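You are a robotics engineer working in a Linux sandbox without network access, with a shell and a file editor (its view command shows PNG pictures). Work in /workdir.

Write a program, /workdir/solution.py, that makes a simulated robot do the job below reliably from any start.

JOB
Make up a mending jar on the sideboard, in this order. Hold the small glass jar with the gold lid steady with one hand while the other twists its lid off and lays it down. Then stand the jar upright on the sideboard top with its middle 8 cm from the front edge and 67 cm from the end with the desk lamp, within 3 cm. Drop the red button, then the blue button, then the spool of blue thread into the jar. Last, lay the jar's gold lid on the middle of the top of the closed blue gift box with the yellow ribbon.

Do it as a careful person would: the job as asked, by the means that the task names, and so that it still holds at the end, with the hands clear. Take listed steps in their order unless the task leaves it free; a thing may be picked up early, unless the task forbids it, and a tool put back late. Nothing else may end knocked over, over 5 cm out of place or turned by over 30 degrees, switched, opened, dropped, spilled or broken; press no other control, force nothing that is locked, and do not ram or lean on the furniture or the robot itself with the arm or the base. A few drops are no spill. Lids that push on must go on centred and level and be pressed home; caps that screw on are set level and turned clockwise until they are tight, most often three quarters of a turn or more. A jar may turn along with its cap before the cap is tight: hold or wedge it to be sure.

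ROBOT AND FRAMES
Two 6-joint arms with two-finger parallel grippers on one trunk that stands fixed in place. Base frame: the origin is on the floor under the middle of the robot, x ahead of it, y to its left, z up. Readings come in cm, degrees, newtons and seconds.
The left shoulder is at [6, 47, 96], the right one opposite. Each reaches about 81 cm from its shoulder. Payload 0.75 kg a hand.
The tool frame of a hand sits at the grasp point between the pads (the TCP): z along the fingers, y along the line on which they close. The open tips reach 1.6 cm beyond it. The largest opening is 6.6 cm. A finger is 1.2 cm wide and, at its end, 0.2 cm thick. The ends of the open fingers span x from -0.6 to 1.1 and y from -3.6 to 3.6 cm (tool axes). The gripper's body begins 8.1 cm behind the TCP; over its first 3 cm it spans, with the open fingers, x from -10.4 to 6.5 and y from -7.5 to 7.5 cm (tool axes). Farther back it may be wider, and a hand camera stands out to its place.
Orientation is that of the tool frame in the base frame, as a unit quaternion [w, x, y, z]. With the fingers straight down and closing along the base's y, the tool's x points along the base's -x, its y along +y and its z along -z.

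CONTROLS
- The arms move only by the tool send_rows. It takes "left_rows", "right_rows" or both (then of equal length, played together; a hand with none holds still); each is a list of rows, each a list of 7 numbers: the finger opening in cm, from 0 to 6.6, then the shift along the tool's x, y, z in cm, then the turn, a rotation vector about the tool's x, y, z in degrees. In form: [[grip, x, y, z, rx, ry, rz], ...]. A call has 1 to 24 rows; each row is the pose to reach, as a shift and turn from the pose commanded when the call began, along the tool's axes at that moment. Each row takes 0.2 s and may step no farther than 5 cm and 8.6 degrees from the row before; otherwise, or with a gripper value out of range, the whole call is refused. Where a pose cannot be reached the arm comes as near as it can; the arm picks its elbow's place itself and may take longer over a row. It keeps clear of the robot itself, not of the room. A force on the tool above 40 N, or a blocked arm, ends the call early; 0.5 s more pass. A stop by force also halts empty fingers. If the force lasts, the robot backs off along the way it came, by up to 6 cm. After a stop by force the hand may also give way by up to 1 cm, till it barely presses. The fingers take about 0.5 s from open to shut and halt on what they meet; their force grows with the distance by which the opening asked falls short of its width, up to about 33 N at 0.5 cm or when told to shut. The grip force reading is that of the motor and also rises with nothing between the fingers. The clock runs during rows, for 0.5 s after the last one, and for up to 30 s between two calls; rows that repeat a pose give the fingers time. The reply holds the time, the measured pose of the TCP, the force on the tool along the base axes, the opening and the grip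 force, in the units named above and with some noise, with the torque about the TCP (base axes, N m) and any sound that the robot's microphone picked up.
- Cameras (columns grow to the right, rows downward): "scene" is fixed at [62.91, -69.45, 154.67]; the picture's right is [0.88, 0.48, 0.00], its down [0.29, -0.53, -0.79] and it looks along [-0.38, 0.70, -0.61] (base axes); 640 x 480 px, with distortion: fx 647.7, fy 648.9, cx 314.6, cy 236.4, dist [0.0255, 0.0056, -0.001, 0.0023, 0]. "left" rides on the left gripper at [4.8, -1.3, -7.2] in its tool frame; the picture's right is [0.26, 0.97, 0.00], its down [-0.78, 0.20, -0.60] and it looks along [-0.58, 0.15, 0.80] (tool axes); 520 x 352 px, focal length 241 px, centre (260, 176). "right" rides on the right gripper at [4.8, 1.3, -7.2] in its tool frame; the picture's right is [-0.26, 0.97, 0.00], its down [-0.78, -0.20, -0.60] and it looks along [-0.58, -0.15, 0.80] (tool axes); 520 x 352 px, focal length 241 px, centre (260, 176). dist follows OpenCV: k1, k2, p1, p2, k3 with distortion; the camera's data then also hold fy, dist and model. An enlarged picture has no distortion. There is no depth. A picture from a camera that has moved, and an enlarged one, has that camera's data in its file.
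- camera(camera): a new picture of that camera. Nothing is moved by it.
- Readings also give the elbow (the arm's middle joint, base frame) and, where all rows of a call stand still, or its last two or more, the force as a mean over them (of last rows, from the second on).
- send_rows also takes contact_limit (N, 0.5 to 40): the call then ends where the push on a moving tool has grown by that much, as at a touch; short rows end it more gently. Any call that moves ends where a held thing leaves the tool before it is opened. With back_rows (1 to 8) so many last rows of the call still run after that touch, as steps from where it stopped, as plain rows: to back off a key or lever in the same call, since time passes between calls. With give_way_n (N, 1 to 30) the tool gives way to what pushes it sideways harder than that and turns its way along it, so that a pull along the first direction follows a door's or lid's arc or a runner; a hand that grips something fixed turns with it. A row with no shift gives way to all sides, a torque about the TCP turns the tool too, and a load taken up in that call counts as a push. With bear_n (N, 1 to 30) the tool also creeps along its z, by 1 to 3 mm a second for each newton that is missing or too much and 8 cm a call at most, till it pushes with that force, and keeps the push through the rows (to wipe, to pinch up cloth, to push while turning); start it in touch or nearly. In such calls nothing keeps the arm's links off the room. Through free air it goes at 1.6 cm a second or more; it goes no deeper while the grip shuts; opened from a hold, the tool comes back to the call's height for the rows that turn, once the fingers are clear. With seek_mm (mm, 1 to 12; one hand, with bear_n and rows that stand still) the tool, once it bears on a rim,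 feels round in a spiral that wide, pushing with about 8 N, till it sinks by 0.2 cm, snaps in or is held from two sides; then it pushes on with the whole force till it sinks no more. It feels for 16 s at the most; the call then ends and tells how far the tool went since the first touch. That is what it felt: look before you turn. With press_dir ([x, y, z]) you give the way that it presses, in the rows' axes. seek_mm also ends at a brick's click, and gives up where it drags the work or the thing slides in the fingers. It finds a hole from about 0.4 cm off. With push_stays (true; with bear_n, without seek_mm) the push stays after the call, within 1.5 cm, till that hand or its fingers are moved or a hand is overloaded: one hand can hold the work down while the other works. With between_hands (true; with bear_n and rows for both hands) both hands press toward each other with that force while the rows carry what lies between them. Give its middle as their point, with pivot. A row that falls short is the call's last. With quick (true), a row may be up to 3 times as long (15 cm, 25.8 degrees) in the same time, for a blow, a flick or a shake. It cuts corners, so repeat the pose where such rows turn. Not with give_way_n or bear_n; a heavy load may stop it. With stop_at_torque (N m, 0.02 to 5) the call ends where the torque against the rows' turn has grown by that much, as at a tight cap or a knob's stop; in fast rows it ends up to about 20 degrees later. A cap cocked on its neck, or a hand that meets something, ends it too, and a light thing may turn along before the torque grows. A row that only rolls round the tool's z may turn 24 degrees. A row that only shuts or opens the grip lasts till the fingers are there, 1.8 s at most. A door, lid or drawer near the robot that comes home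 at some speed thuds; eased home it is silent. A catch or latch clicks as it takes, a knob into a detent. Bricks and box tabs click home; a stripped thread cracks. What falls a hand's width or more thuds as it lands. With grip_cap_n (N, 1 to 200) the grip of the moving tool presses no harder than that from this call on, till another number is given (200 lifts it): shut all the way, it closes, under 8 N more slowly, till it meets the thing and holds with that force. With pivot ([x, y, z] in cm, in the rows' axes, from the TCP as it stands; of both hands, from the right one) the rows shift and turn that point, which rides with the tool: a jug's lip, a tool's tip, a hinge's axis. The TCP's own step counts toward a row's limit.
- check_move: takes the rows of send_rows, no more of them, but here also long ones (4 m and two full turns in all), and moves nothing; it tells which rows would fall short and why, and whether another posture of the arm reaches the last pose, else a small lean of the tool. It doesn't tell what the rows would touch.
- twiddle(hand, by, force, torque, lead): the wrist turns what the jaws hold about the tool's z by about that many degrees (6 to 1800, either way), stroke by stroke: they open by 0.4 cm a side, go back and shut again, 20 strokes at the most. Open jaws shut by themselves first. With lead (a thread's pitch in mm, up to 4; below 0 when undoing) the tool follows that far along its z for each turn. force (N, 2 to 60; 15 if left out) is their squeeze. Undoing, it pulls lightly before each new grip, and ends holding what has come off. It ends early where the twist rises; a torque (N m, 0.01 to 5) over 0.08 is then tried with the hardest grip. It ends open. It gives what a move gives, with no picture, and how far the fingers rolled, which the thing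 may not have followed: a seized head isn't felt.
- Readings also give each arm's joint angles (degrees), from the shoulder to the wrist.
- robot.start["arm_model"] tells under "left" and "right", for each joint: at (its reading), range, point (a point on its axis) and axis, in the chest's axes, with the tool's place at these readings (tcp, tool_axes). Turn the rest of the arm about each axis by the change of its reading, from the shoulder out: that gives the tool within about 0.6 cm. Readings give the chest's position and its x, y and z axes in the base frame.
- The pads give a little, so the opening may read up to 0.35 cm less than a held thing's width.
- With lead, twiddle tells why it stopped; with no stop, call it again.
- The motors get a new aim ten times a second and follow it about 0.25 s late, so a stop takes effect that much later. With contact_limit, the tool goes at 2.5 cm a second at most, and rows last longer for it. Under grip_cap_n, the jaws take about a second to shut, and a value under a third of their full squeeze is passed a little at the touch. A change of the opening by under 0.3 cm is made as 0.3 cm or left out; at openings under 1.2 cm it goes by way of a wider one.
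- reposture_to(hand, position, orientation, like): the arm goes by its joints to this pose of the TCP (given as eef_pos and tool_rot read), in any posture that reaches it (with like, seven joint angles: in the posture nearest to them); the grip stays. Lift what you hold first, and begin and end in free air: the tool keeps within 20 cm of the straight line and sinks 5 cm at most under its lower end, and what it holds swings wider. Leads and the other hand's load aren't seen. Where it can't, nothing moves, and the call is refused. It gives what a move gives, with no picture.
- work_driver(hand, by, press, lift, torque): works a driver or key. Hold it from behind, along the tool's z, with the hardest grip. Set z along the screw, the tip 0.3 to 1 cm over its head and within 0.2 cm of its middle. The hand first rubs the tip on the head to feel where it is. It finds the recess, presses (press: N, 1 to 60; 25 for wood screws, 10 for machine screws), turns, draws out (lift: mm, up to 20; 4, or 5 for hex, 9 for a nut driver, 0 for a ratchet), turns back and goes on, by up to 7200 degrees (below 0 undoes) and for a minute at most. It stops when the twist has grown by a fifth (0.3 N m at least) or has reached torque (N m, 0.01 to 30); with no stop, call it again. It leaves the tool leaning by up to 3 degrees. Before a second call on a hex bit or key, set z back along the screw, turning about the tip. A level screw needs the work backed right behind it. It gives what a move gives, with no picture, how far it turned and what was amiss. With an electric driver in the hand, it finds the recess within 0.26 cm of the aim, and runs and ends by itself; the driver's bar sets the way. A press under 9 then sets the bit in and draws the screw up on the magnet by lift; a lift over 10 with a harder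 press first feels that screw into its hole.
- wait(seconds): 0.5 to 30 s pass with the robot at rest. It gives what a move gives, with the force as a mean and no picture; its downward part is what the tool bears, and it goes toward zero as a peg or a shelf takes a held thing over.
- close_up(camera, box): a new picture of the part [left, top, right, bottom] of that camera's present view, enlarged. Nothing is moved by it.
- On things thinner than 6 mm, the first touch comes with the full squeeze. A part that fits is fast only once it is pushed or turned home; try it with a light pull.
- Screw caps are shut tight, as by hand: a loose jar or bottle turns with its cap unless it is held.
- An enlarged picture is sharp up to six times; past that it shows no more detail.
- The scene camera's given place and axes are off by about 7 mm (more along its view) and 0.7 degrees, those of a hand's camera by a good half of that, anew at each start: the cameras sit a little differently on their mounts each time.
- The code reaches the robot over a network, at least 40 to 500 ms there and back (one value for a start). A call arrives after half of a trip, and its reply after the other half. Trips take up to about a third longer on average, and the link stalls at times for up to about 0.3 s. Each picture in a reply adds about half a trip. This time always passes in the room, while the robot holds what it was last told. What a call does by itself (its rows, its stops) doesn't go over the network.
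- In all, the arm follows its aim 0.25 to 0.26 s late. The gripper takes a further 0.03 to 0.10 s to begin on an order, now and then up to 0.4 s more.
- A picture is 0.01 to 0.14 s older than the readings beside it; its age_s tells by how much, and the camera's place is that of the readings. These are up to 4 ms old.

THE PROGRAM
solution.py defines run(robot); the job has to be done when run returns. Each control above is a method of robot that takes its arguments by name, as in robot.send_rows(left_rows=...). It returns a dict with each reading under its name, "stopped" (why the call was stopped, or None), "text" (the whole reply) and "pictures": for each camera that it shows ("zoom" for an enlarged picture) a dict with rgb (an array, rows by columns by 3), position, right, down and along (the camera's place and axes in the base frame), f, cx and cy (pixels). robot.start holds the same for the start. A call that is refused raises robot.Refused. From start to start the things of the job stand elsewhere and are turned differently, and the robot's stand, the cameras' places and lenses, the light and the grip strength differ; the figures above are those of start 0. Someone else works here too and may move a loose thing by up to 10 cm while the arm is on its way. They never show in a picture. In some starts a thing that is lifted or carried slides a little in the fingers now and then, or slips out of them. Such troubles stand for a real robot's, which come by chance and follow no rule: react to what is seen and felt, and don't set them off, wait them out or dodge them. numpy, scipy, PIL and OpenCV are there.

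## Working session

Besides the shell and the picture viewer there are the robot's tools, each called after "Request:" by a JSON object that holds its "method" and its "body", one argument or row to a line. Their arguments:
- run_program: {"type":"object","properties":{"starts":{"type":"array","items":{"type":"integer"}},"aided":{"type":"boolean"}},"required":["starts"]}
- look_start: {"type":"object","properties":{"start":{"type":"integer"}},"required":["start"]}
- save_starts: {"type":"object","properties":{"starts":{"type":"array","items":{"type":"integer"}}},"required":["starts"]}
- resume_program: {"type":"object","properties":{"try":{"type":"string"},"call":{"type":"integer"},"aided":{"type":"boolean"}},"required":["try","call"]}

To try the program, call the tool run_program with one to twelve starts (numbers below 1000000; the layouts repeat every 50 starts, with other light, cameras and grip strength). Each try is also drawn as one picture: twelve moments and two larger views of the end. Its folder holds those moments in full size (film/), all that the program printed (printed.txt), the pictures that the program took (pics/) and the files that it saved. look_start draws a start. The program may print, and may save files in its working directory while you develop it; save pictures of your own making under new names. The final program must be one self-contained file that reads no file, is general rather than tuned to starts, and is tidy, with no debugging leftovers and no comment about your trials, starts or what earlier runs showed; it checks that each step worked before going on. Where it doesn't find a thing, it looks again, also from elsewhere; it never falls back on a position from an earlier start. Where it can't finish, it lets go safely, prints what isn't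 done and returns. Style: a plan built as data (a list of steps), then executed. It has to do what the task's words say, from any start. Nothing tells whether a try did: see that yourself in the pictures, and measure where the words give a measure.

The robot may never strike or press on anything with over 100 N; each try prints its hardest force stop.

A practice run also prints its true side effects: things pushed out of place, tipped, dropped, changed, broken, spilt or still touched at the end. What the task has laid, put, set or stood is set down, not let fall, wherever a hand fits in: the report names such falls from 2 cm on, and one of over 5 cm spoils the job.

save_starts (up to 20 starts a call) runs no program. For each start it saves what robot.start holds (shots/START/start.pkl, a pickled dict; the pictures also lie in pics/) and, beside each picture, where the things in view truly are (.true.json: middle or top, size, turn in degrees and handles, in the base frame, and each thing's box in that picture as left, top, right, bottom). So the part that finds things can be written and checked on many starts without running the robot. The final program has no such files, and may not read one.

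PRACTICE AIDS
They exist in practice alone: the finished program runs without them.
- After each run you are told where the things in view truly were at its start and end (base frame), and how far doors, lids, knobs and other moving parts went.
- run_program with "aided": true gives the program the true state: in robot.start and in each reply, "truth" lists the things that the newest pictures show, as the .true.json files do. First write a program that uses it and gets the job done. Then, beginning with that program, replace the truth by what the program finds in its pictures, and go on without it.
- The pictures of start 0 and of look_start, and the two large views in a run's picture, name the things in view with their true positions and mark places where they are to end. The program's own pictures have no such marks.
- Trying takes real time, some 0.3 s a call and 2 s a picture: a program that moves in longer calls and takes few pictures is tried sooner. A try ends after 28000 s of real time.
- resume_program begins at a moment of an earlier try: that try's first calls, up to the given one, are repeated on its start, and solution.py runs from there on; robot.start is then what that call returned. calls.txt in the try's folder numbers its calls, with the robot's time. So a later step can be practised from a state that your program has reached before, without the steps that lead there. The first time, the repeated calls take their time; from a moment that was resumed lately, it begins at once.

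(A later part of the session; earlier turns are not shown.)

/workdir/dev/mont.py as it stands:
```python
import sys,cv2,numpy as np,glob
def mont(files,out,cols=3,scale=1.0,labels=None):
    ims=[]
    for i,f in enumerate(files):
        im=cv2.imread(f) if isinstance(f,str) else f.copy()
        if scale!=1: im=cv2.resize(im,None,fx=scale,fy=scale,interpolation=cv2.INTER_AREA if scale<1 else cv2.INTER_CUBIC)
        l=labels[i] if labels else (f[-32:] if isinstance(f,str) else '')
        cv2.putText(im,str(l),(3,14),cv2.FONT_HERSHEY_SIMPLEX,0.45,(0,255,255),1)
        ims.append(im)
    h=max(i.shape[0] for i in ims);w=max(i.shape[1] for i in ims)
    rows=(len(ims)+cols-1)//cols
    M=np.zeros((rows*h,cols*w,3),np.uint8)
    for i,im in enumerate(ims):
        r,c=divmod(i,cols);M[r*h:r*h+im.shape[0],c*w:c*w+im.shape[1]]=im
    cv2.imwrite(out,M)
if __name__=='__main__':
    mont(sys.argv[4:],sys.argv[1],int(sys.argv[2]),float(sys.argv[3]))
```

View /workdir/dev/m1.png

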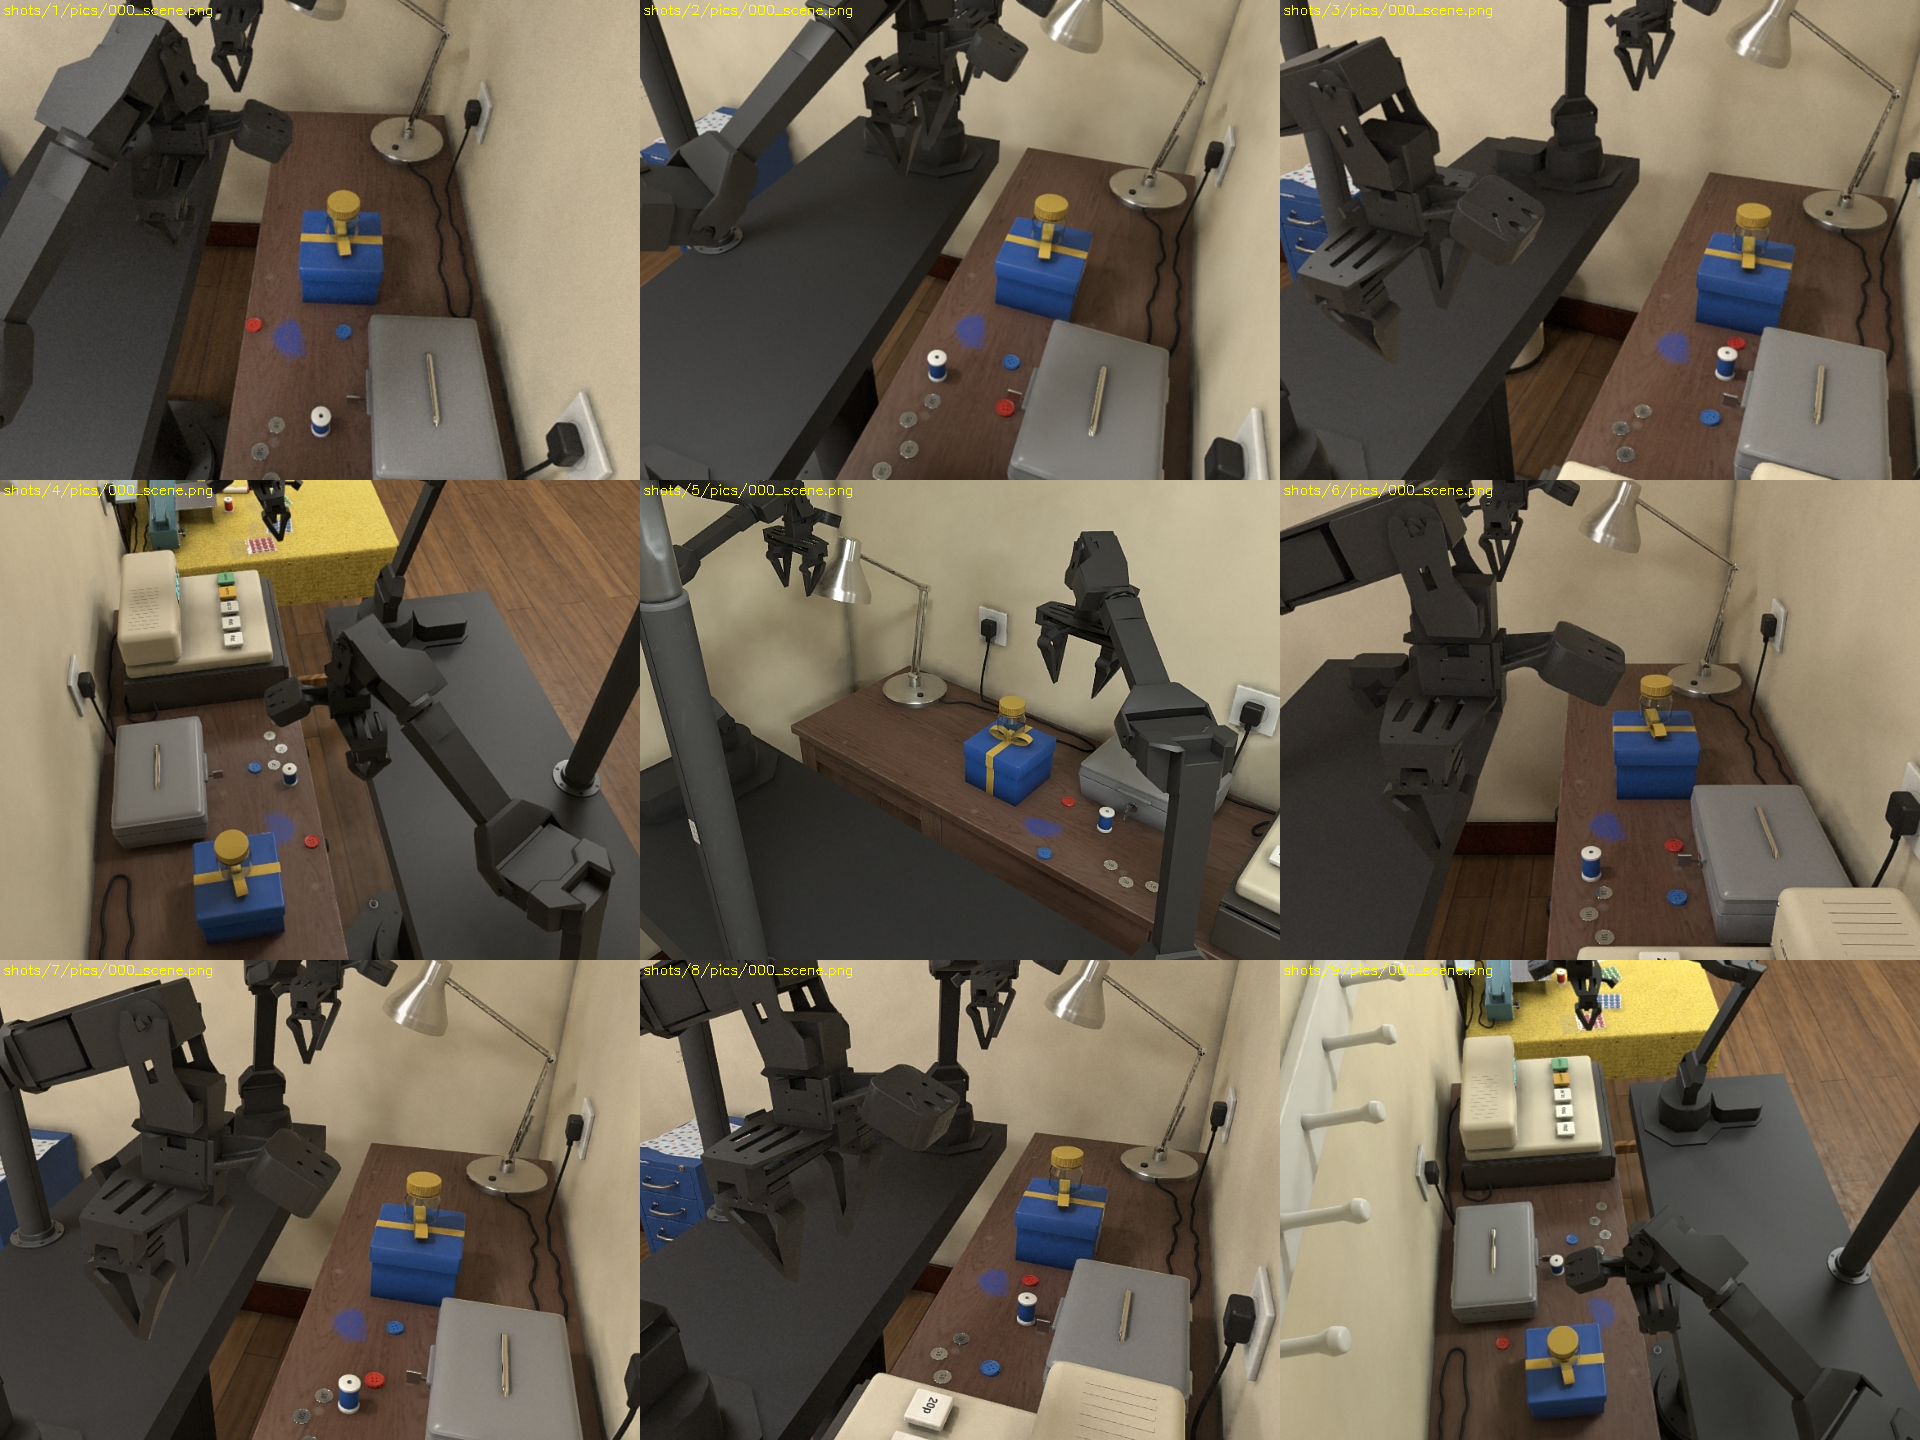

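View /workdir/dev/m2.png

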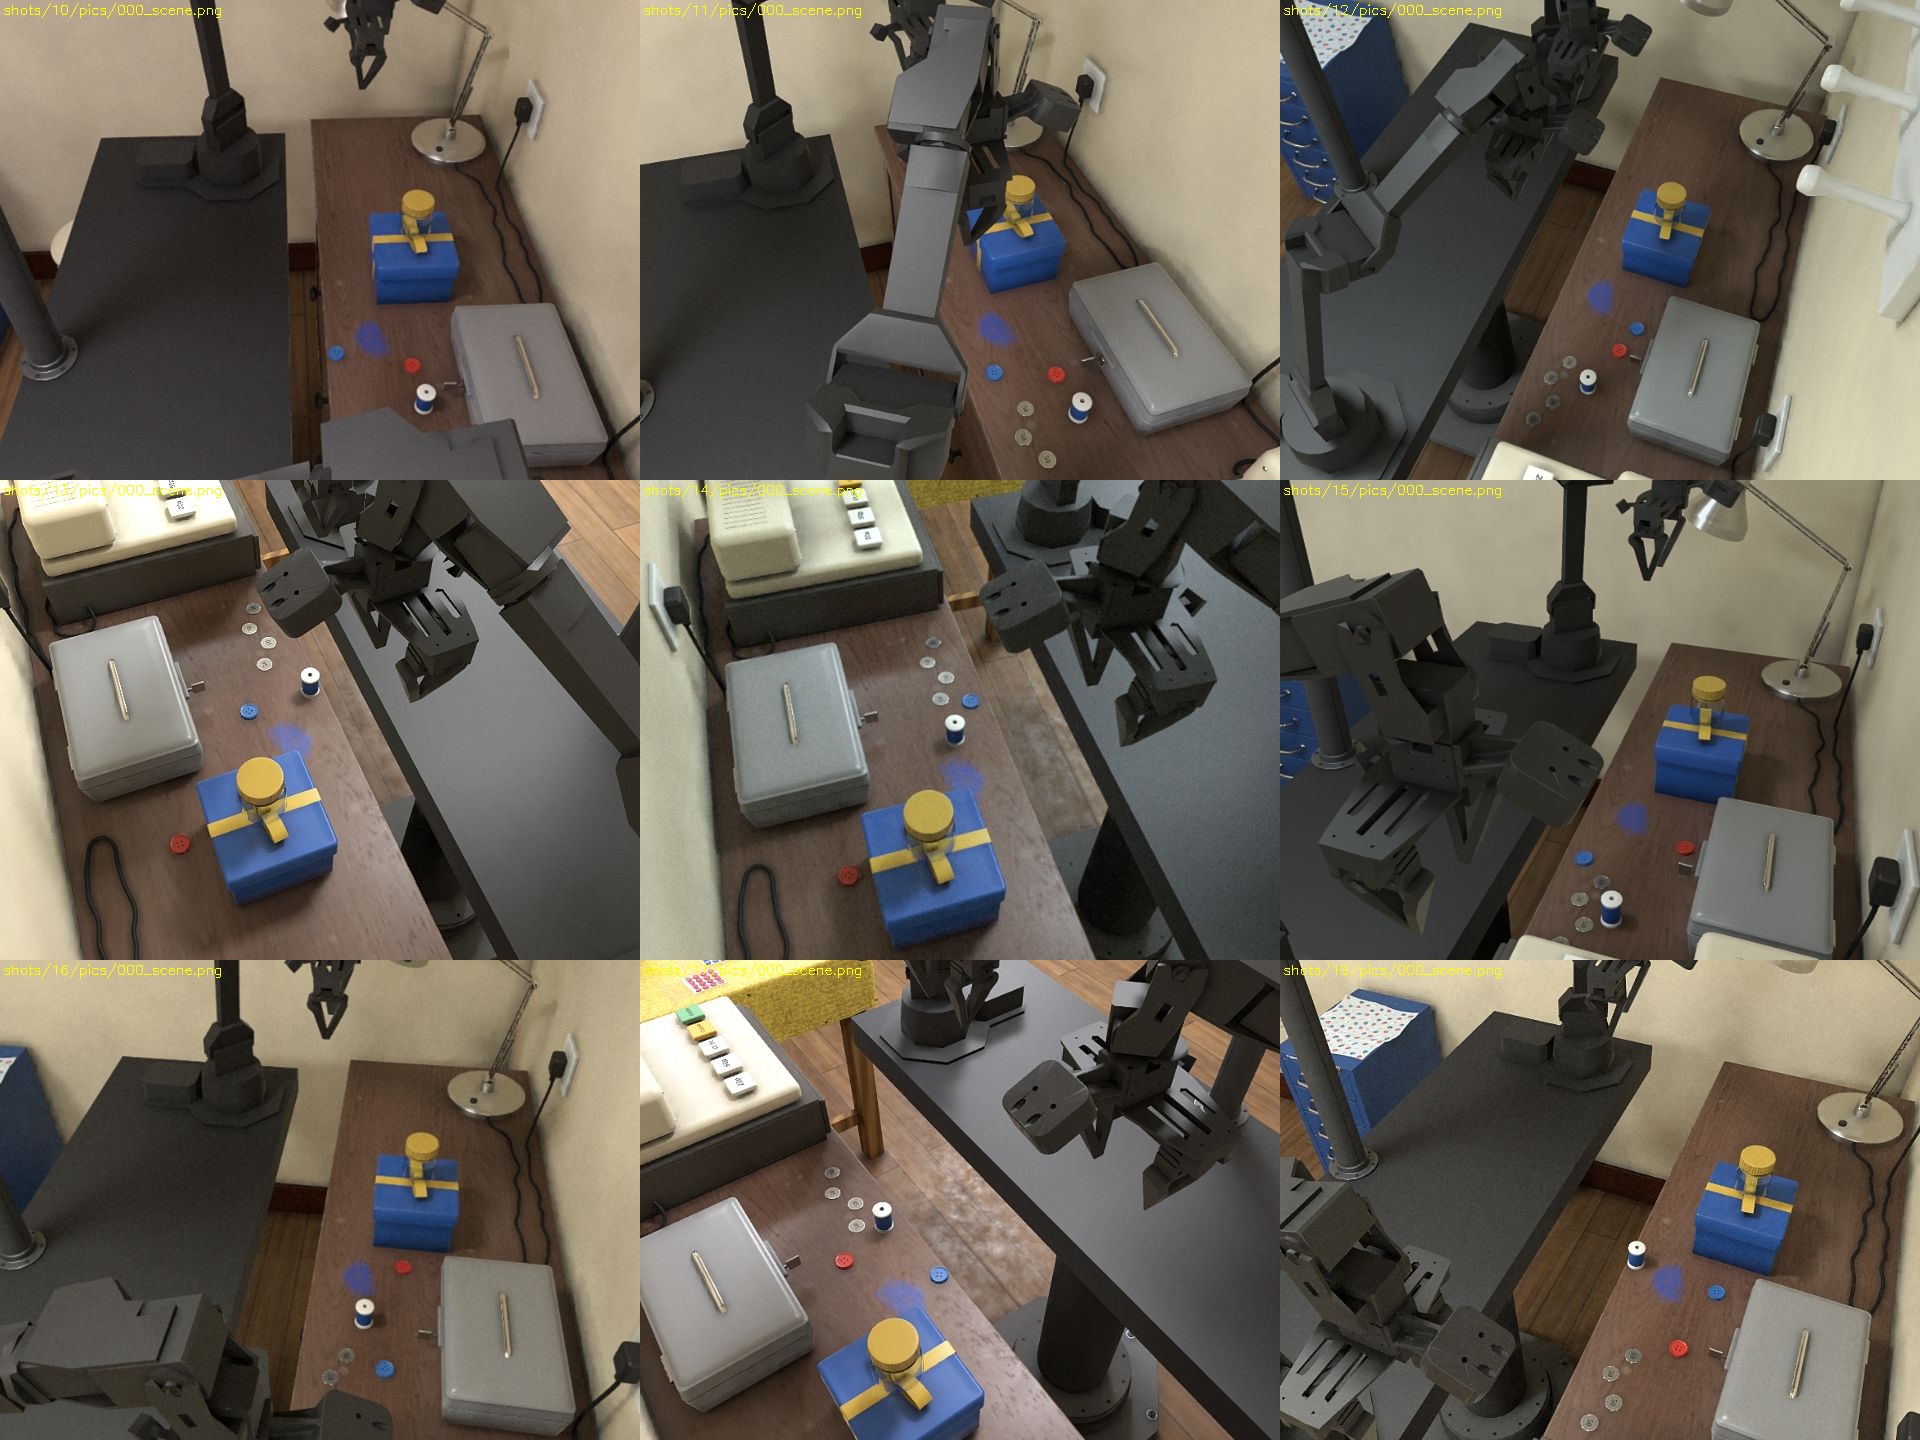

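```bash
cd /workdir; python3 dev/mont.py dev/m3.png 3 1 shots/{1,2,3,5,7,8}/pics/000_{left,right}.png
python3 - <<'E'
import json,glob,pickle
for s in range(30):
    try: d=pickle.load(open(f'shots/{s}/start.pkl','rb'))
    except: continue
    T={}
    for c in ['scene','left','right']:
        for t in json.load(open(f'shots/{s}/pics/000_{c}.true.json'))['things']:
            k=(t['name'],tuple(t.get('centre',t.get('top'))))
            T[k]=t
    j=[k[1] for k in T if k[0]=='small honey jar'][0]
    rel=lambda p:(round(p[0]-j[0],1),round(p[1]-j[1],1))
    print(s,j,[T[k]['yaw'] for k in T if k[0] in('gift box lid','sideboard top')],'btn',[rel(k[1]) for k in T if k[0]=='coat button'],'spool',[(rel(k[1]),T[k]['tilt']) for k in T if k[0]=='thread spool'],'top',[rel(k[1]) for k in T if k[0]=='sideboard top'],'L',[round(x) for x in d['left_eef_pos']],'R',[round(x) for x in d['right_eef_pos']],'cam',d['pictures']['scene']['position'].round())
E
```

```text
0 (50.0, 13.0, 95.5) [-90.0] btn [(-14.4, -13.2), (-8.4, -20.3)] spool [((-4.4, -29.4), 0)] top [] L [25, 14, 118] R [30, -47, 116] cam [ 63. -69. 155.]
1 (45.0, 13.0, 95.5) [-90.0, -90.0] btn [(-14.5, -11.8), (0.9, -12.4)] spool [((-2.4, -29.1), 0)] top [(4.8, -17.0)] L [29, 20, 117] R [27, -9, 117] cam [ 43. -48. 156.]
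2 (40.0, 13.0, 95.5) [-90.0, -90.0] btn [(1.3, -26.3), (-0.2, -18.1)] spool [((-10.1, -24.4), 0)] top [(4.8, -17.0)] L [26, 14, 117] R [27, -10, 117] cam [ 49. -56. 145.]
3 (50.0, 13.0, 95.5) [-90.0, -90.0] btn [(0.9, -10.0), (0.1, -27.0)] spool [((0.4, -17.5), 0)] top [(4.8, -17.0)] L [30, 18, 117] R [30, -47, 116] cam [ 58. -79. 147.]
4 (45.0, 13.0, 95.5) [-90.0, -90.0] btn [(-13.7, -9.8), (-5.1, -28.9)] spool [((-11.7, -24.3), 0)] top [(4.8, -17.0)] L [26, 13, 117] R [30, -47, 116] cam [ 40.  68. 185.]
5 (45.0, 3.0, 95.5) [-90.0, -90.0] btn [(1.5, -13.9), (-14.2, -18.4)] spool [((-0.8, -23.3), 0)] top [(4.8, -17.0)] L [30, 47, 117] R [30, -18, 117] cam [-48. -59. 163.]
6 (50.0, 13.0, 95.5) [-90.0, -90.0] btn [(1.8, -19.0), (1.0, -30.0)] spool [((-10.7, -25.4), 0)] top [(4.8, -17.0)] L [25, 14, 118] R [30, -47, 116] cam [ 39. -84. 143.]
7 (45.0, 8.0, 95.5) [-90.0] btn [(-2.9, -24.7), (-1.6, -13.4)] spool [((-5.5, -29.8), 0)] top [] L [27, 11, 117] R [30, -47, 116] cam [ 49. -80. 145.]
8 (40.0, 13.0, 95.5) [-90.0] btn [(-2.6, -11.9), (-3.3, -33.4)] spool [((-1.0, -21.7), 0)] top [] L [26, 14, 117] R [30, -47, 116] cam [ 53. -80. 141.]
9 (40.0, 18.0, 95.5) [-90.0, -90.0] btn [(12.1, -9.1), (-3.5, -32.4)] spool [((0.3, -24.8), 0)] top [(4.8, -17.0)] L [27, 22, 118] R [30, -47, 116] cam [ 38.  62. 195.]
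10 (40.0, 18.0, 95.5) [-90.0, -90.0] btn [(-2.2, -19.9), (-14.5, -16.9)] spool [((-1.6, -27.4), 0)] top [(4.8, -17.0)] L [31, 28, 118] R [30, -47, 116] cam [ 19. -62. 169.]
11 (45.0, 13.0, 95.5) [-90.0, -90.0] btn [(-2.1, -25.1), (-11.4, -21.9)] spool [((-1.8, -32.1), 0)] top [(4.8, -17.0)] L [30, 19, 117] R [27, -10, 117] cam [ 14. -49. 156.]
12 (45.0, 8.0, 95.5) [-90.0, -90.0] btn [(-1.3, -23.8), (0.4, -18.4)] spool [((-4.2, -32.3), 0)] top [(4.8, -17.0)] L [27, 10, 117] R [26, -12, 117] cam [ 57. -68. 187.]
13 (40.0, 8.0, 95.5) [-90.0, -90.0] btn [(11.2, -4.1), (-3.9, -21.2)] spool [((-14.0, -21.6), 0)] top [(4.8, -17.0)] L [27, 11, 117] R [27, -11, 117] cam [ 47.  41. 162.]
14 (45.0, 13.0, 95.5) [-90.0, -90.0] btn [(10.0, -4.2), (-13.3, -27.2)] spool [((-9.0, -21.1), 0)] top [(4.8, -17.0)] L [30, 18, 117] R [30, -47, 116] cam [ 51.  45. 158.]
15 (40.0, 18.0, 95.5) [-90.0, -90.0] btn [(1.1, -18.5), (-12.9, -25.4)] spool [((-5.8, -35.1), 0)] top [(4.8, -17.0)] L [30, 19, 117] R [30, -47, 116] cam [ 50. -75. 150.]
16 (45.0, 18.0, 95.5) [-90.0, -90.0] btn [(-1.1, -10.8), (-3.1, -30.7)] spool [((-6.9, -22.6), 0)] top [(4.8, -17.0)] L [30, 20, 120] R [30, -47, 116] cam [ 39. -64. 166.]
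17 (50.0, 13.0, 95.5) [-90.0, -90.0] btn [(-4.4, -24.3), (-14.5, -14.4)] spool [((-12.5, -26.6), 0)] top [(4.8, -17.0)] L [30, 19, 118] R [27, -10, 117] cam [ 61.  42. 158.]
19 (50.0, 13.0, 95.5) [-90.0] btn [(-3.1, -25.3), (-0.5, -13.1)] spool [((-14.6, -12.3), 0)] top [] L [26, 13, 117] R [30, -47, 116] cam [ 55. -64. 164.]
20 (45.0, 8.0, 95.5) [-90.0, -90.0] btn [(-1.6, -24.1), (0.6, -31.4)] spool [((-9.6, -20.7), 0)] top [(4.8, -17.0)] L [27, 11, 117] R [26, -12, 117] cam [ 30. -59. 156.]
21 (45.0, 13.0, 95.5) [-90.0, -90.0] btn [(-14.9, -11.7), (0.3, -26.6)] spool [((-1.8, -20.5), 0)] top [(4.8, -17.0)] L [25, 14, 117] R [30, -47, 116] cam [ -6. -57. 163.]
22 (40.0, 18.0, 95.5) [-90.0, -90.0] btn [(12.0, -8.4), (-4.7, -23.8)] spool [((-13.6, -27.3), 0)] top [(4.8, -17.0)] L [31, 28, 118] R [30, -47, 116] cam [-10.  27. 165.]
23 (45.0, 13.0, 95.5) [-90.0, -90.0] btn [(-10.5, -5.9), (1.2, -20.1)] spool [((-3.8, -25.5), 0)] top [(4.8, -17.0)] L [30, 19, 117] R [30, -47, 116] cam [ 55. -63. 162.]
24 (50.0, 13.0, 95.5) [-90.0, -90.0] btn [(0.8, -18.3), (-12.0, -7.5)] spool [((-14.3, -18.4), 0)] top [(4.8, -17.0)] L [30, 19, 118] R [30, -47, 116] cam [-16.  28. 150.]
25 (50.0, 13.0, 95.5) [-90.0, -90.0] btn [(-1.4, -11.2), (-0.3, -16.4)] spool [((-9.1, -23.8), 0)] top [(4.8, -17.0)] L [30, 18, 118] R [27, -10, 117] cam [ 23. -45. 150.]
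26 (50.0, 8.0, 95.5) [-90.0, -90.0] btn [(0.7, -25.6), (1.5, -15.1)] spool [((-4.1, -30.1), 0)] top [(4.8, -17.0)] L [30, 47, 117] R [26, -14, 117] cam [ -7.  59. 153.]
27 (50.0, 18.0, 95.5) [-90.0] btn [(-10.2, -4.2), (-7.7, -32.0)] spool [((-13.2, -27.1), 0)] top [] L [29, 21, 120] R [30, -47, 116] cam [  60. -111.  161.]
28 (50.0, 18.0, 95.5) [-90.0] btn [(-11.5, -20.9), (0.7, -26.3)] spool [((-4.7, -19.8), 0)] top [] L [28, 21, 117] R [30, -47, 116] cam [ 54. -90. 188.]
29 (45.0, 8.0, 95.5) [-90.0, -90.0] btn [(-9.5, -2.6), (-0.5, -31.8)] spool [((-11.7, -19.5), 0)] top [(4.8, -17.0)] L [27, 10, 117] R [27, -10, 117] cam [ 24. -63. 154.]
```

View /workdir/dev/m3.png

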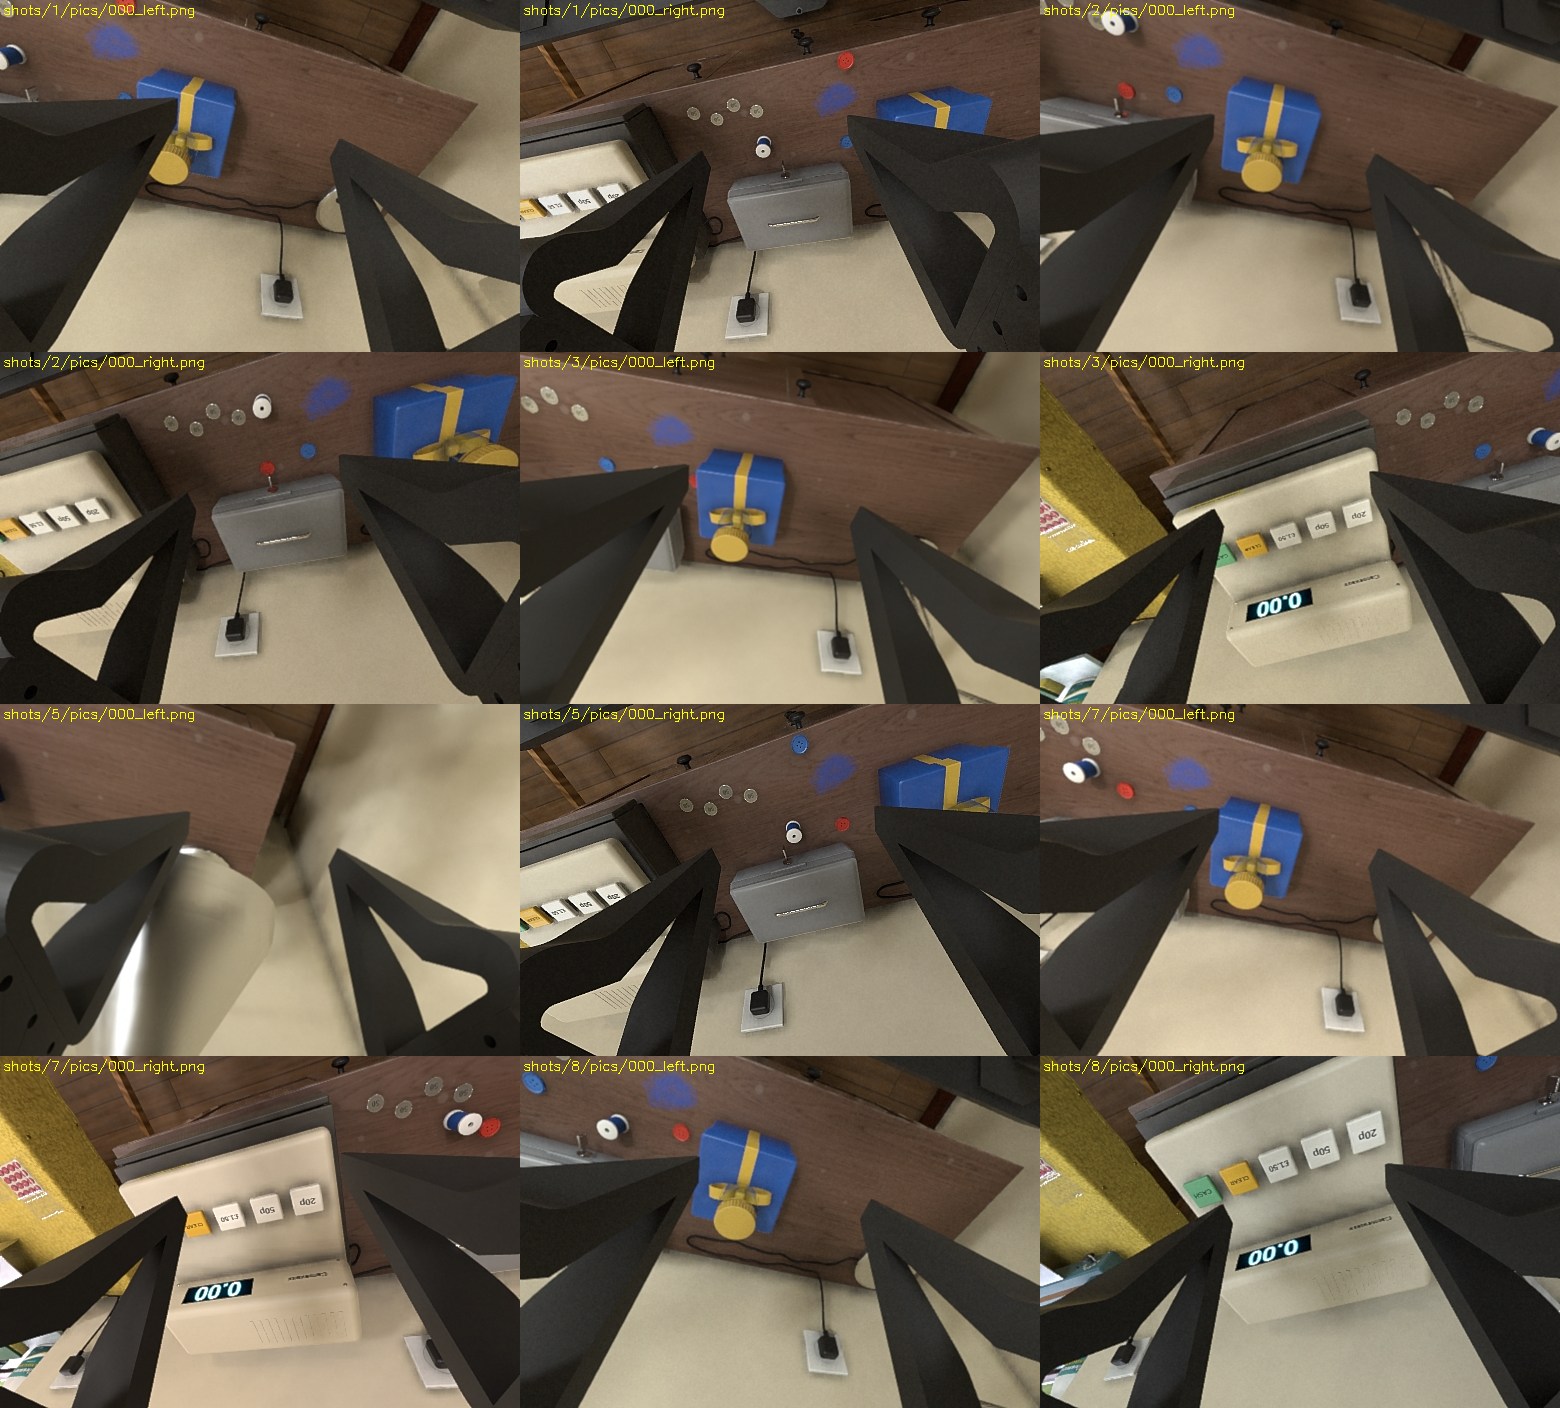

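```bash
cd /workdir; cat > solution.py <<'E'
import numpy as np, time, json
def run(robot):
    s=robot.start
    print([k for k in s])
    print(s.get('truth'))
    print([a for a in dir(robot) if not a.startswith('_')])
    r=robot.close_up(camera='scene',box=[440,180,580,285]); print(r['text']); print({k:(v if k!='rgb' else v.shape) for k,v in r['pictures']['zoom'].items()})
    r=robot.close_up(camera='left',box=[150,150,270,240]); print(r['text']); print({k:(v if k!='rgb' else v.shape) for k,v in r['pictures']['zoom'].items()})
    r=robot.close_up(camera='scene',box=[340,290,480,440])
    r=robot.camera(camera='left'); print(r['text']); print(list(r))
    r=robot.send_rows(left_rows=[[6.6,-2*i,0,0,0,0,0] for i in range(1,5)]); print(r['text']); print(list(r), list(r['pictures']))
    r=robot.wait(seconds=1); print(r['text'])
    r=robot.check_move(left_rows=[[6.6,-50,0,0,0,0,0]]); print(r['text']); print(list(r))
    r=robot.send_rows(left_rows=[[0,0,0,0,0,0,0]]*3); print(r['text'])
    r=robot.send_rows(left_rows=[[6.6,0,0,0,0,0,0]]*3); print(r['text'])
    r=robot.twiddle(hand='left',by=-90,lead=-3); print(r['text'])
E
```

```text
(no output)
```

Request:
{"method": "run_program", "body": {
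  "starts": [0],
  "aided": true
}}

```text
start 0: the program ran to its end; ended at 13 s after 10 calls; force stops 1, the hardest at 40 N; side effects: none; picture: runs/004_start0/film.png
truly, at the start (base frame, cm): small honey jar middle [50.0, 13.0, 95.5], turned -90.0 degrees; coat button middle [35.6, -0.2, 80.2], turned 148.0 degrees; jar small top [50.0, 13.0, 92.7], turned -90.0 degrees; coat button middle [41.6, -7.3, 80.2], turned 0.0 degrees; thread spool middle [45.6, -16.4, 82.1], turned 152.0 degrees; small honey jar lid middle [50.0, 13.0, 98.2], turned -90.0 degrees; gift box lid middle [50.0, 13.0, 89.7], turned -90.0 degrees; fifty pence till key middle [46.0, -46.4, 93.4], slid to -0.0 (shut 0.0, open 0.4); one pound fifty till key middle [46.0, -52.0, 93.4], slid to -0.0 (shut 0.0, open 0.4); twenty pence till key middle [46.0, -40.8, 93.4], slid to -0.0 (shut 0.0, open 0.4); clear till key middle [46.0, -57.6, 93.4], slid to -0.0 (shut 0.0, open 0.4); cash till key middle [46.0, -63.2, 93.4], slid to -0.0 (shut 0.0, open 0.4); shop till middle [53.0, -52.0, 90.2], turned -90.0 degrees; till drawer middle [47.6, -52.0, 83.2], slid to 0.0 (shut 0.0, open 15.0); gift box middle [50.0, 13.0, 84.8], turned -90.0 degrees; coin middle [39.0, -28.0, 80.1], turned -90.0 degrees
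truly, at the end (base frame, cm): small honey jar middle [50.0, 13.0, 95.5], turned -90.0 degrees; coat button middle [35.6, -0.2, 80.2], turned 148.0 degrees; jar small top [50.0, 13.0, 92.7], turned -90.0 degrees; coat button middle [41.6, -7.3, 80.2], turned 0.0 degrees; thread spool middle [45.6, -16.4, 82.1], turned 152.0 degrees; small honey jar lid middle [50.0, 13.0, 98.2], turned -90.0 degrees; gift box lid middle [50.0, 13.0, 89.7], turned -90.0 degrees; fifty pence till key middle [46.0, -46.4, 93.4], slid to -0.0 (shut 0.0, open 0.4); one pound fifty till key middle [46.0, -52.0, 93.4], slid to -0.0 (shut 0.0, open 0.4); twenty pence till key middle [46.0, -40.8, 93.4], slid to -0.0 (shut 0.0, open 0.4); clear till key middle [46.0, -57.6, 93.4], slid to -0.0 (shut 0.0, open 0.4); cash till key middle [46.0, -63.2, 93.4], slid to -0.0 (shut 0.0, open 0.4); shop till middle [53.0, -52.0, 90.2], turned -90.0 degrees; till drawer middle [47.6, -52.0, 83.2], slid to 0.0 (shut 0.0, open 15.0); gift box middle [50.0, 13.0, 84.8], turned -90.0 degrees; coin middle [39.0, -28.0, 80.1], turned -90.0 degrees
truly, parts that move: fifty pence till key slides from 0 (shut) to 4 (open) mm: -0 at the start, -0 to -0 on the way, -0 at the end; one pound fifty till key slides from 0 (shut) to 4 (open) mm: -0 at the start, -0 to -0 on the way, -0 at the end; twenty pence till key slides from 0 (shut) to 4 (open) mm: -0 at the start, -0 to -0 on the way, -0 at the end; clear till key slides from 0 (shut) to 4 (open) mm: -0 at the start, -0 to -0 on the way, -0 at the end; cash till key slides from 0 (shut) to 4 (open) mm: -0 at the start, -0 to -0 on the way, -0 at the end; till drawer slides from 0 (shut) to 150 (open) mm: 0 at the start, 0 to 0 on the way, 0 at the end

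left_force: [8.1, -8.8, 4.3]
left_mean force: [9.55, -10.72, 6.8]
left_ft_torque: [0.09, 0.09, -0.01]
left_width: 0.0
left_gripper_force: 25.8
left_joint angles: [50.6, 24.4, 0.0, 33.6, 0.1, 121.2, 50.4]
left_elbow: [17.31, 33.2, 120.9]
right_eef_pos: [30.01, -47.08, 115.83]
right_tool_rot: [-0.003, 0.0, 1.0, -0.002]
right_force: [1.6, -0.2, 0.6]
right_mean force: [0.77, -0.41, 1.02]
right_ft_torque: [0.11, -0.01, 0.02]
right_width: 6.59
right_gripper_force: 0.0
right_joint angles: [0.0, -19.3, 0.0, 90.8, -0.2, 108.9, -0.1]
right_elbow: [1.68, -47.02, 126.3]
left joints allow a turn about the tool's z of: [220.0, -120.0]
chest position: [-0.01, -0.0, 95.97]
chest axes: [[1.0, 0.0, 0.0], [0.0, 1.0, 0.0], [0.0, 0.0, 1.0]]
stops so far: 1, the hardest at 40 N
time_s: 8.1
left_eef_pos: [33.62, 13.36, 116.85]
left_tool_rot: [0.005, 0.002, 1.0, -0.006]
left_force: [6.8, -8.0, 3.4]
left_mean force: [6.94, -8.06, 3.53]
left_ft_torque: [0.05, 0.04, -0.03]
left_width: 6.59
left_gripper_force: 0.1
left_joint angles: [50.6, 24.3, 0.0, 33.5, 0.1, 121.2, 50.4]
left_elbow: [17.3, 33.29, 120.9]
right_eef_pos: [30.01, -47.08, 115.83]
right_tool_rot: [-0.003, 0.0, 1.0, -0.002]
right_force: [0.8, -0.2, 0.7]
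right_mean force: [0.61, -0.16, 0.25]
right_ft_torque: [0.05, 0.01, 0.02]
right_width: 6.59
right_gripper_force: 0.1
right_joint angles: [0.0, -19.3, 0.0, 90.8, -0.2, 108.9, -0.1]
right_elbow: [1.68, -47.02, 126.3]
left joints allow a turn about the tool's z of: [220.0, -120.0]
chest position: [-0.01, -0.0, 95.97]
chest axes: [[1.0, 0.0, 0.0], [0.0, 1.0, 0.0], [0.0, 0.0, 1.0]]
stops so far: 1, the hardest at 40 N
time_s: 13.3
left_eef_pos: [33.44, 13.48, 117.54]
left_tool_rot: [0.009, 0.003, 1.0, -0.014]
left_force: [10.7, -13.1, 13.0]
left_mean force: [1.48, -2.05, -0.22]
left_ft_torque: [0.15, 0.04, 0.02]
left_width: 0.0
left_gripper_force: 18.3
left_joint angles: [50.6, 24.0, 0.0, 32.6, 0.3, 121.5, 50.3]
left_elbow: [17.2, 33.4, 120.99]
right_eef_pos: [30.0, -47.08, 115.83]
right_tool_rot: [-0.003, 0.0, 1.0, -0.002]
right_force: [0.8, -0.2, 0.3]
right_mean force: [0.45, -0.33, 0.23]
right_ft_torque: [0.04, -0.02, 0.04]
right_width: 6.59
right_gripper_force: 0.0
right_joint angles: [0.0, -19.3, 0.0, 90.8, -0.2, 108.9, -0.1]
right_elbow: [1.68, -47.02, 126.3]
chest position: [-0.01, -0.0, 95.97]
chest axes: [[1.0, 0.0, 0.0], [0.0, 1.0, 0.0], [0.0, 0.0, 1.0]]
stops so far: 1, the hardest at 40 N
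fingers rolled: 0.0
strokes: 0
stopped: the jaws are shut, and hold nothing
```

```bash
cd /workdir; ls -R runs/004_start0; cat runs/004_start0/calls.txt; grep -v "^right_\|^chest" runs/004_start0/printed.txt | cut -c1-900 | head -90
```

```text
runs/004_start0:
calls.txt
film
film.png
pics
printed.txt
solution.py

runs/004_start0/film:
00_0s.png
01_0s.png
02_6s.png
03_6s.png
04_6s.png
05_6s.png
06_13s.png
07_13s.png
08_13s.png
09_13s.png
10_13s.png
11_13s.png

runs/004_start0/pics:
000_left.json
000_left.png
000_right.json
000_right.png
000_scene.json
000_scene.png
001_zoom.json
001_zoom.png
002_zoom.json
002_zoom.png
003_zoom.json
003_zoom.png
004_left.json
004_left.png
1 0.1 s close_up
2 0.4 s close_up
3 0.7 s close_up
4 0.9 s camera
5 2.9 s send_rows
6 4.5 s wait
7 4.7 s check_move
8 6.4 s send_rows
9 8.1 s send_rows
10 13.3 s twiddle
['stopped', 'text', 'time_s', 'left_eef_pos', 'left_tool_rot', 'left_force', 'left_ft_torque', 'left_width', 'left_gripper_force', 'left_joint angles', 'left_elbow', 'right_eef_pos', 'right_tool_rot', 'right_force', 'right_ft_torque', 'right_width', 'right_gripper_force', 'right_joint angles', 'right_elbow', 'chest position', 'chest axes', 'truth', 'pictures', 'arm_model']
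[{'name': 'small honey jar', 'centre': [50.0, 13.0, 95.5], 'size': [5.6, 5.6, 6.4], 'yaw': -90.0, 'tilt': 0, 'foot_top_z': [92.3, 98.7]}, {'name': 'coat button', 'centre': [35.6, -0.2, 80.2], 'size': [2.8, 2.8, 0.5], 'yaw': 148.0, 'tilt': 0, 'foot_top_z': [80.0, 80.5]}, {'name': 'jar small', 'top': [50.0, 13.0, 92.7], 'size': [3.8, 3.8], 'yaw': -90.0}, {'name': 'coat button', 'centre': [41.6, -7.3, 80.2], 'size': [2.8, 2.8, 0.5], 'yaw': 0.0, 'tilt': 0, 'foot_top_z': [80.0, 80.5]}, {'name': 'thread spool', 'centre': [45.6, -16.4, 82.1], 'size': [2.8, 2.8, 4.3], 'yaw': 152.0, 'tilt': 0, 'foot_top_z': [80.0, 84.3]}, {'name': 'small honey jar lid', 'centre': [50.0, 13.0, 98.2], 'size': [5.2, 5.2, 1.6], 'yaw': -90.0, 'tilt': 0, 'foot_top_z': [97.4, 99.0]}, {'name': 'gift box lid', 'centre': [50.0, 13.0, 89.7], 'size': [13.9, 13.9, 5.2], 'yaw': -90.0, 'tilt': 0, 'foot_top_z': [87.1, 92.3]}, {'
['Refused', 'start']
4.59 times; it has an f, cx and cy of its own
{'position': array([ 62.91, -69.45, 154.67]), 'right': array([0.8779, 0.4789, 0.    ]), 'down': array([ 0.2909, -0.5332, -0.7944]), 'along': array([-0.3805,  0.6974, -0.6074]), 'f': 2972.0, 'cx': -571.5, 'cy': 257.5, 'age_s': 0.076, 'rgb': (480, 640, 3)}
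3.91 times; it has an f, cx and cy of its own
{'position': array([ 20.6 ,  12.69, 124.66]), 'right': array([-0.255 ,  0.9669,  0.0088]), 'down': array([0.778 , 0.1998, 0.5956]), 'along': array([ 0.5742,  0.1587, -0.8032]), 'f': 942.1, 'cx': 455.6, 'cy': 101.7, 'age_s': 0.034, 'rgb': (352, 520, 3)}
taken
['stopped', 'text', 'taken', 'truth', 'pictures']
time_s: 2.9
left_eef_pos: [33.69, 13.47, 117.35]
left_tool_rot: [0.009, 0.001, 1.0, -0.012]
left_force: [11.6, -13.5, 11.2]
left_ft_torque: [-0.27, -0.33, 0.03]
left_width: 6.59
left_gripper_force: 0.1
left_joint angles: [50.4, 24.4, 0.0, 32.4, 0.2, 121.6, 50.3]
left_elbow: [17.39, 33.3, 120.9]
left joints allow a turn about the tool's z of: [220.0, -120.0]
stops so far: 1, the hardest at 40 N
stopped in row 4 (left hand): the force on the tool passed its limit at 40 N (the readings are from after the stop); the commanded pose is now the measured one
['stopped', 'text', 'time_s', 'left_eef_pos', 'left_tool_rot', 'left_force', 'left_ft_torque', 'left_width', 'left_gripper_force', 'left_joint angles', 'left_elbow', 'right_eef_pos', 'right_tool_rot', 'right_force', 'right_ft_torque', 'right_width', 'right_gripper_force', 'right_joint angles', 'right_elbow', "left joints allow a turn about the tool's z of", 'chest position', 'chest axes', 'stops so far', 'stopped in row 4 (left hand)', 'truth', 'pictures'] []
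time_s: 4.5
left_eef_pos: [33.66, 13.36, 116.8]
left_tool_rot: [0.004, 0.002, 1.0, -0.006]
left_force: [17.1, -19.6, 17.4]
left_mean force: [17.85, -20.88, 18.61]
left_ft_torque: [0.23, 0.25, -0.08]
left_width: 6.59
left_gripper_force: 0.1
left_joint angles: [50.6, 24.5, 0.0, 33.5, 0.1, 121.3, 50.4]
left_elbow: [17.31, 33.2, 120.79]
stops so far: 1, the hardest at 40 N
left hand would fall short: row 1 (row 1: joint 5 at its end (1 is at the shoulder); short by 48.1 cm and 0.0 degrees; no clear posture reaches the last pose from here)
['stopped', 'text', 'left hand would fall short', 'truth', 'pictures']
time_s: 6.4
left_eef_pos: [33.64, 13.37, 116.82]
left_tool_rot: [0.005, 0.002, 1.0, -0.006]
left_force: [8.1, -8.8, 4.3]
left_mean force: [9.55, -10.72, 6.8]
left_ft_torque: [0.09, 0.09, -0.01]
left_width: 0.0
left_gripper_force: 25.8
left_joint angles: [50.6, 24.4, 0.0, 33.6, 0.1, 121.2, 50.4]
left_elbow: [17.31, 33.2, 120.9]
left joints allow a turn about the tool's z of: [220.0, -120.0]
stops so far: 1, the hardest at 40 N
time_s: 8.1
left_eef_pos: [33.62, 13.36, 116.85]
left_tool_rot: [0.005, 0.002, 1.0, -0.006]
left_force: [6.8, -8.0, 3.4]
left_mean force: [6.94, -8.06, 3.53]
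left_ft_torque: [0.05, 0.04, -0.03]
left_width: 6.59
left_gripper_force: 0.1
left_joint angles: [50.6, 24.3, 0.0, 33.5, 0.1, 121.2, 50.4]
left_elbow: [17.3, 33.29, 120.9]
left joints allow a turn about the tool's z of: [220.0, -120.0]
stops so far: 1, the hardest at 40 N
time_s: 13.3
left_eef_pos: [33.44, 13.48, 117.54]
left_tool_rot: [0.009, 0.003, 1.0, -0.014]
left_force: [10.7, -13.1, 13.0]
left_mean force: [1.48, -2.05, -0.22]
left_ft_torque: [0.15, 0.04, 0.02]
left_width: 0.0
left_gripper_force: 18.3
left_joint angles: [50.6, 24.0, 0.0, 32.6, 0.3, 121.5, 50.3]
left_elbow: [17.2, 33.4, 120.99]
stops so far: 1, the hardest at 40 N
fingers rolled: 0.0
strokes: 0
stopped: the jaws are shut, and hold nothing
```

```bash
cd /workdir; python3 dev/mont.py dev/m1.png 2 1 runs/004_start0/pics/00{1,2,3}_zoom.png runs/004_start0/film/11_13s.png
```

```text
(no output)
```

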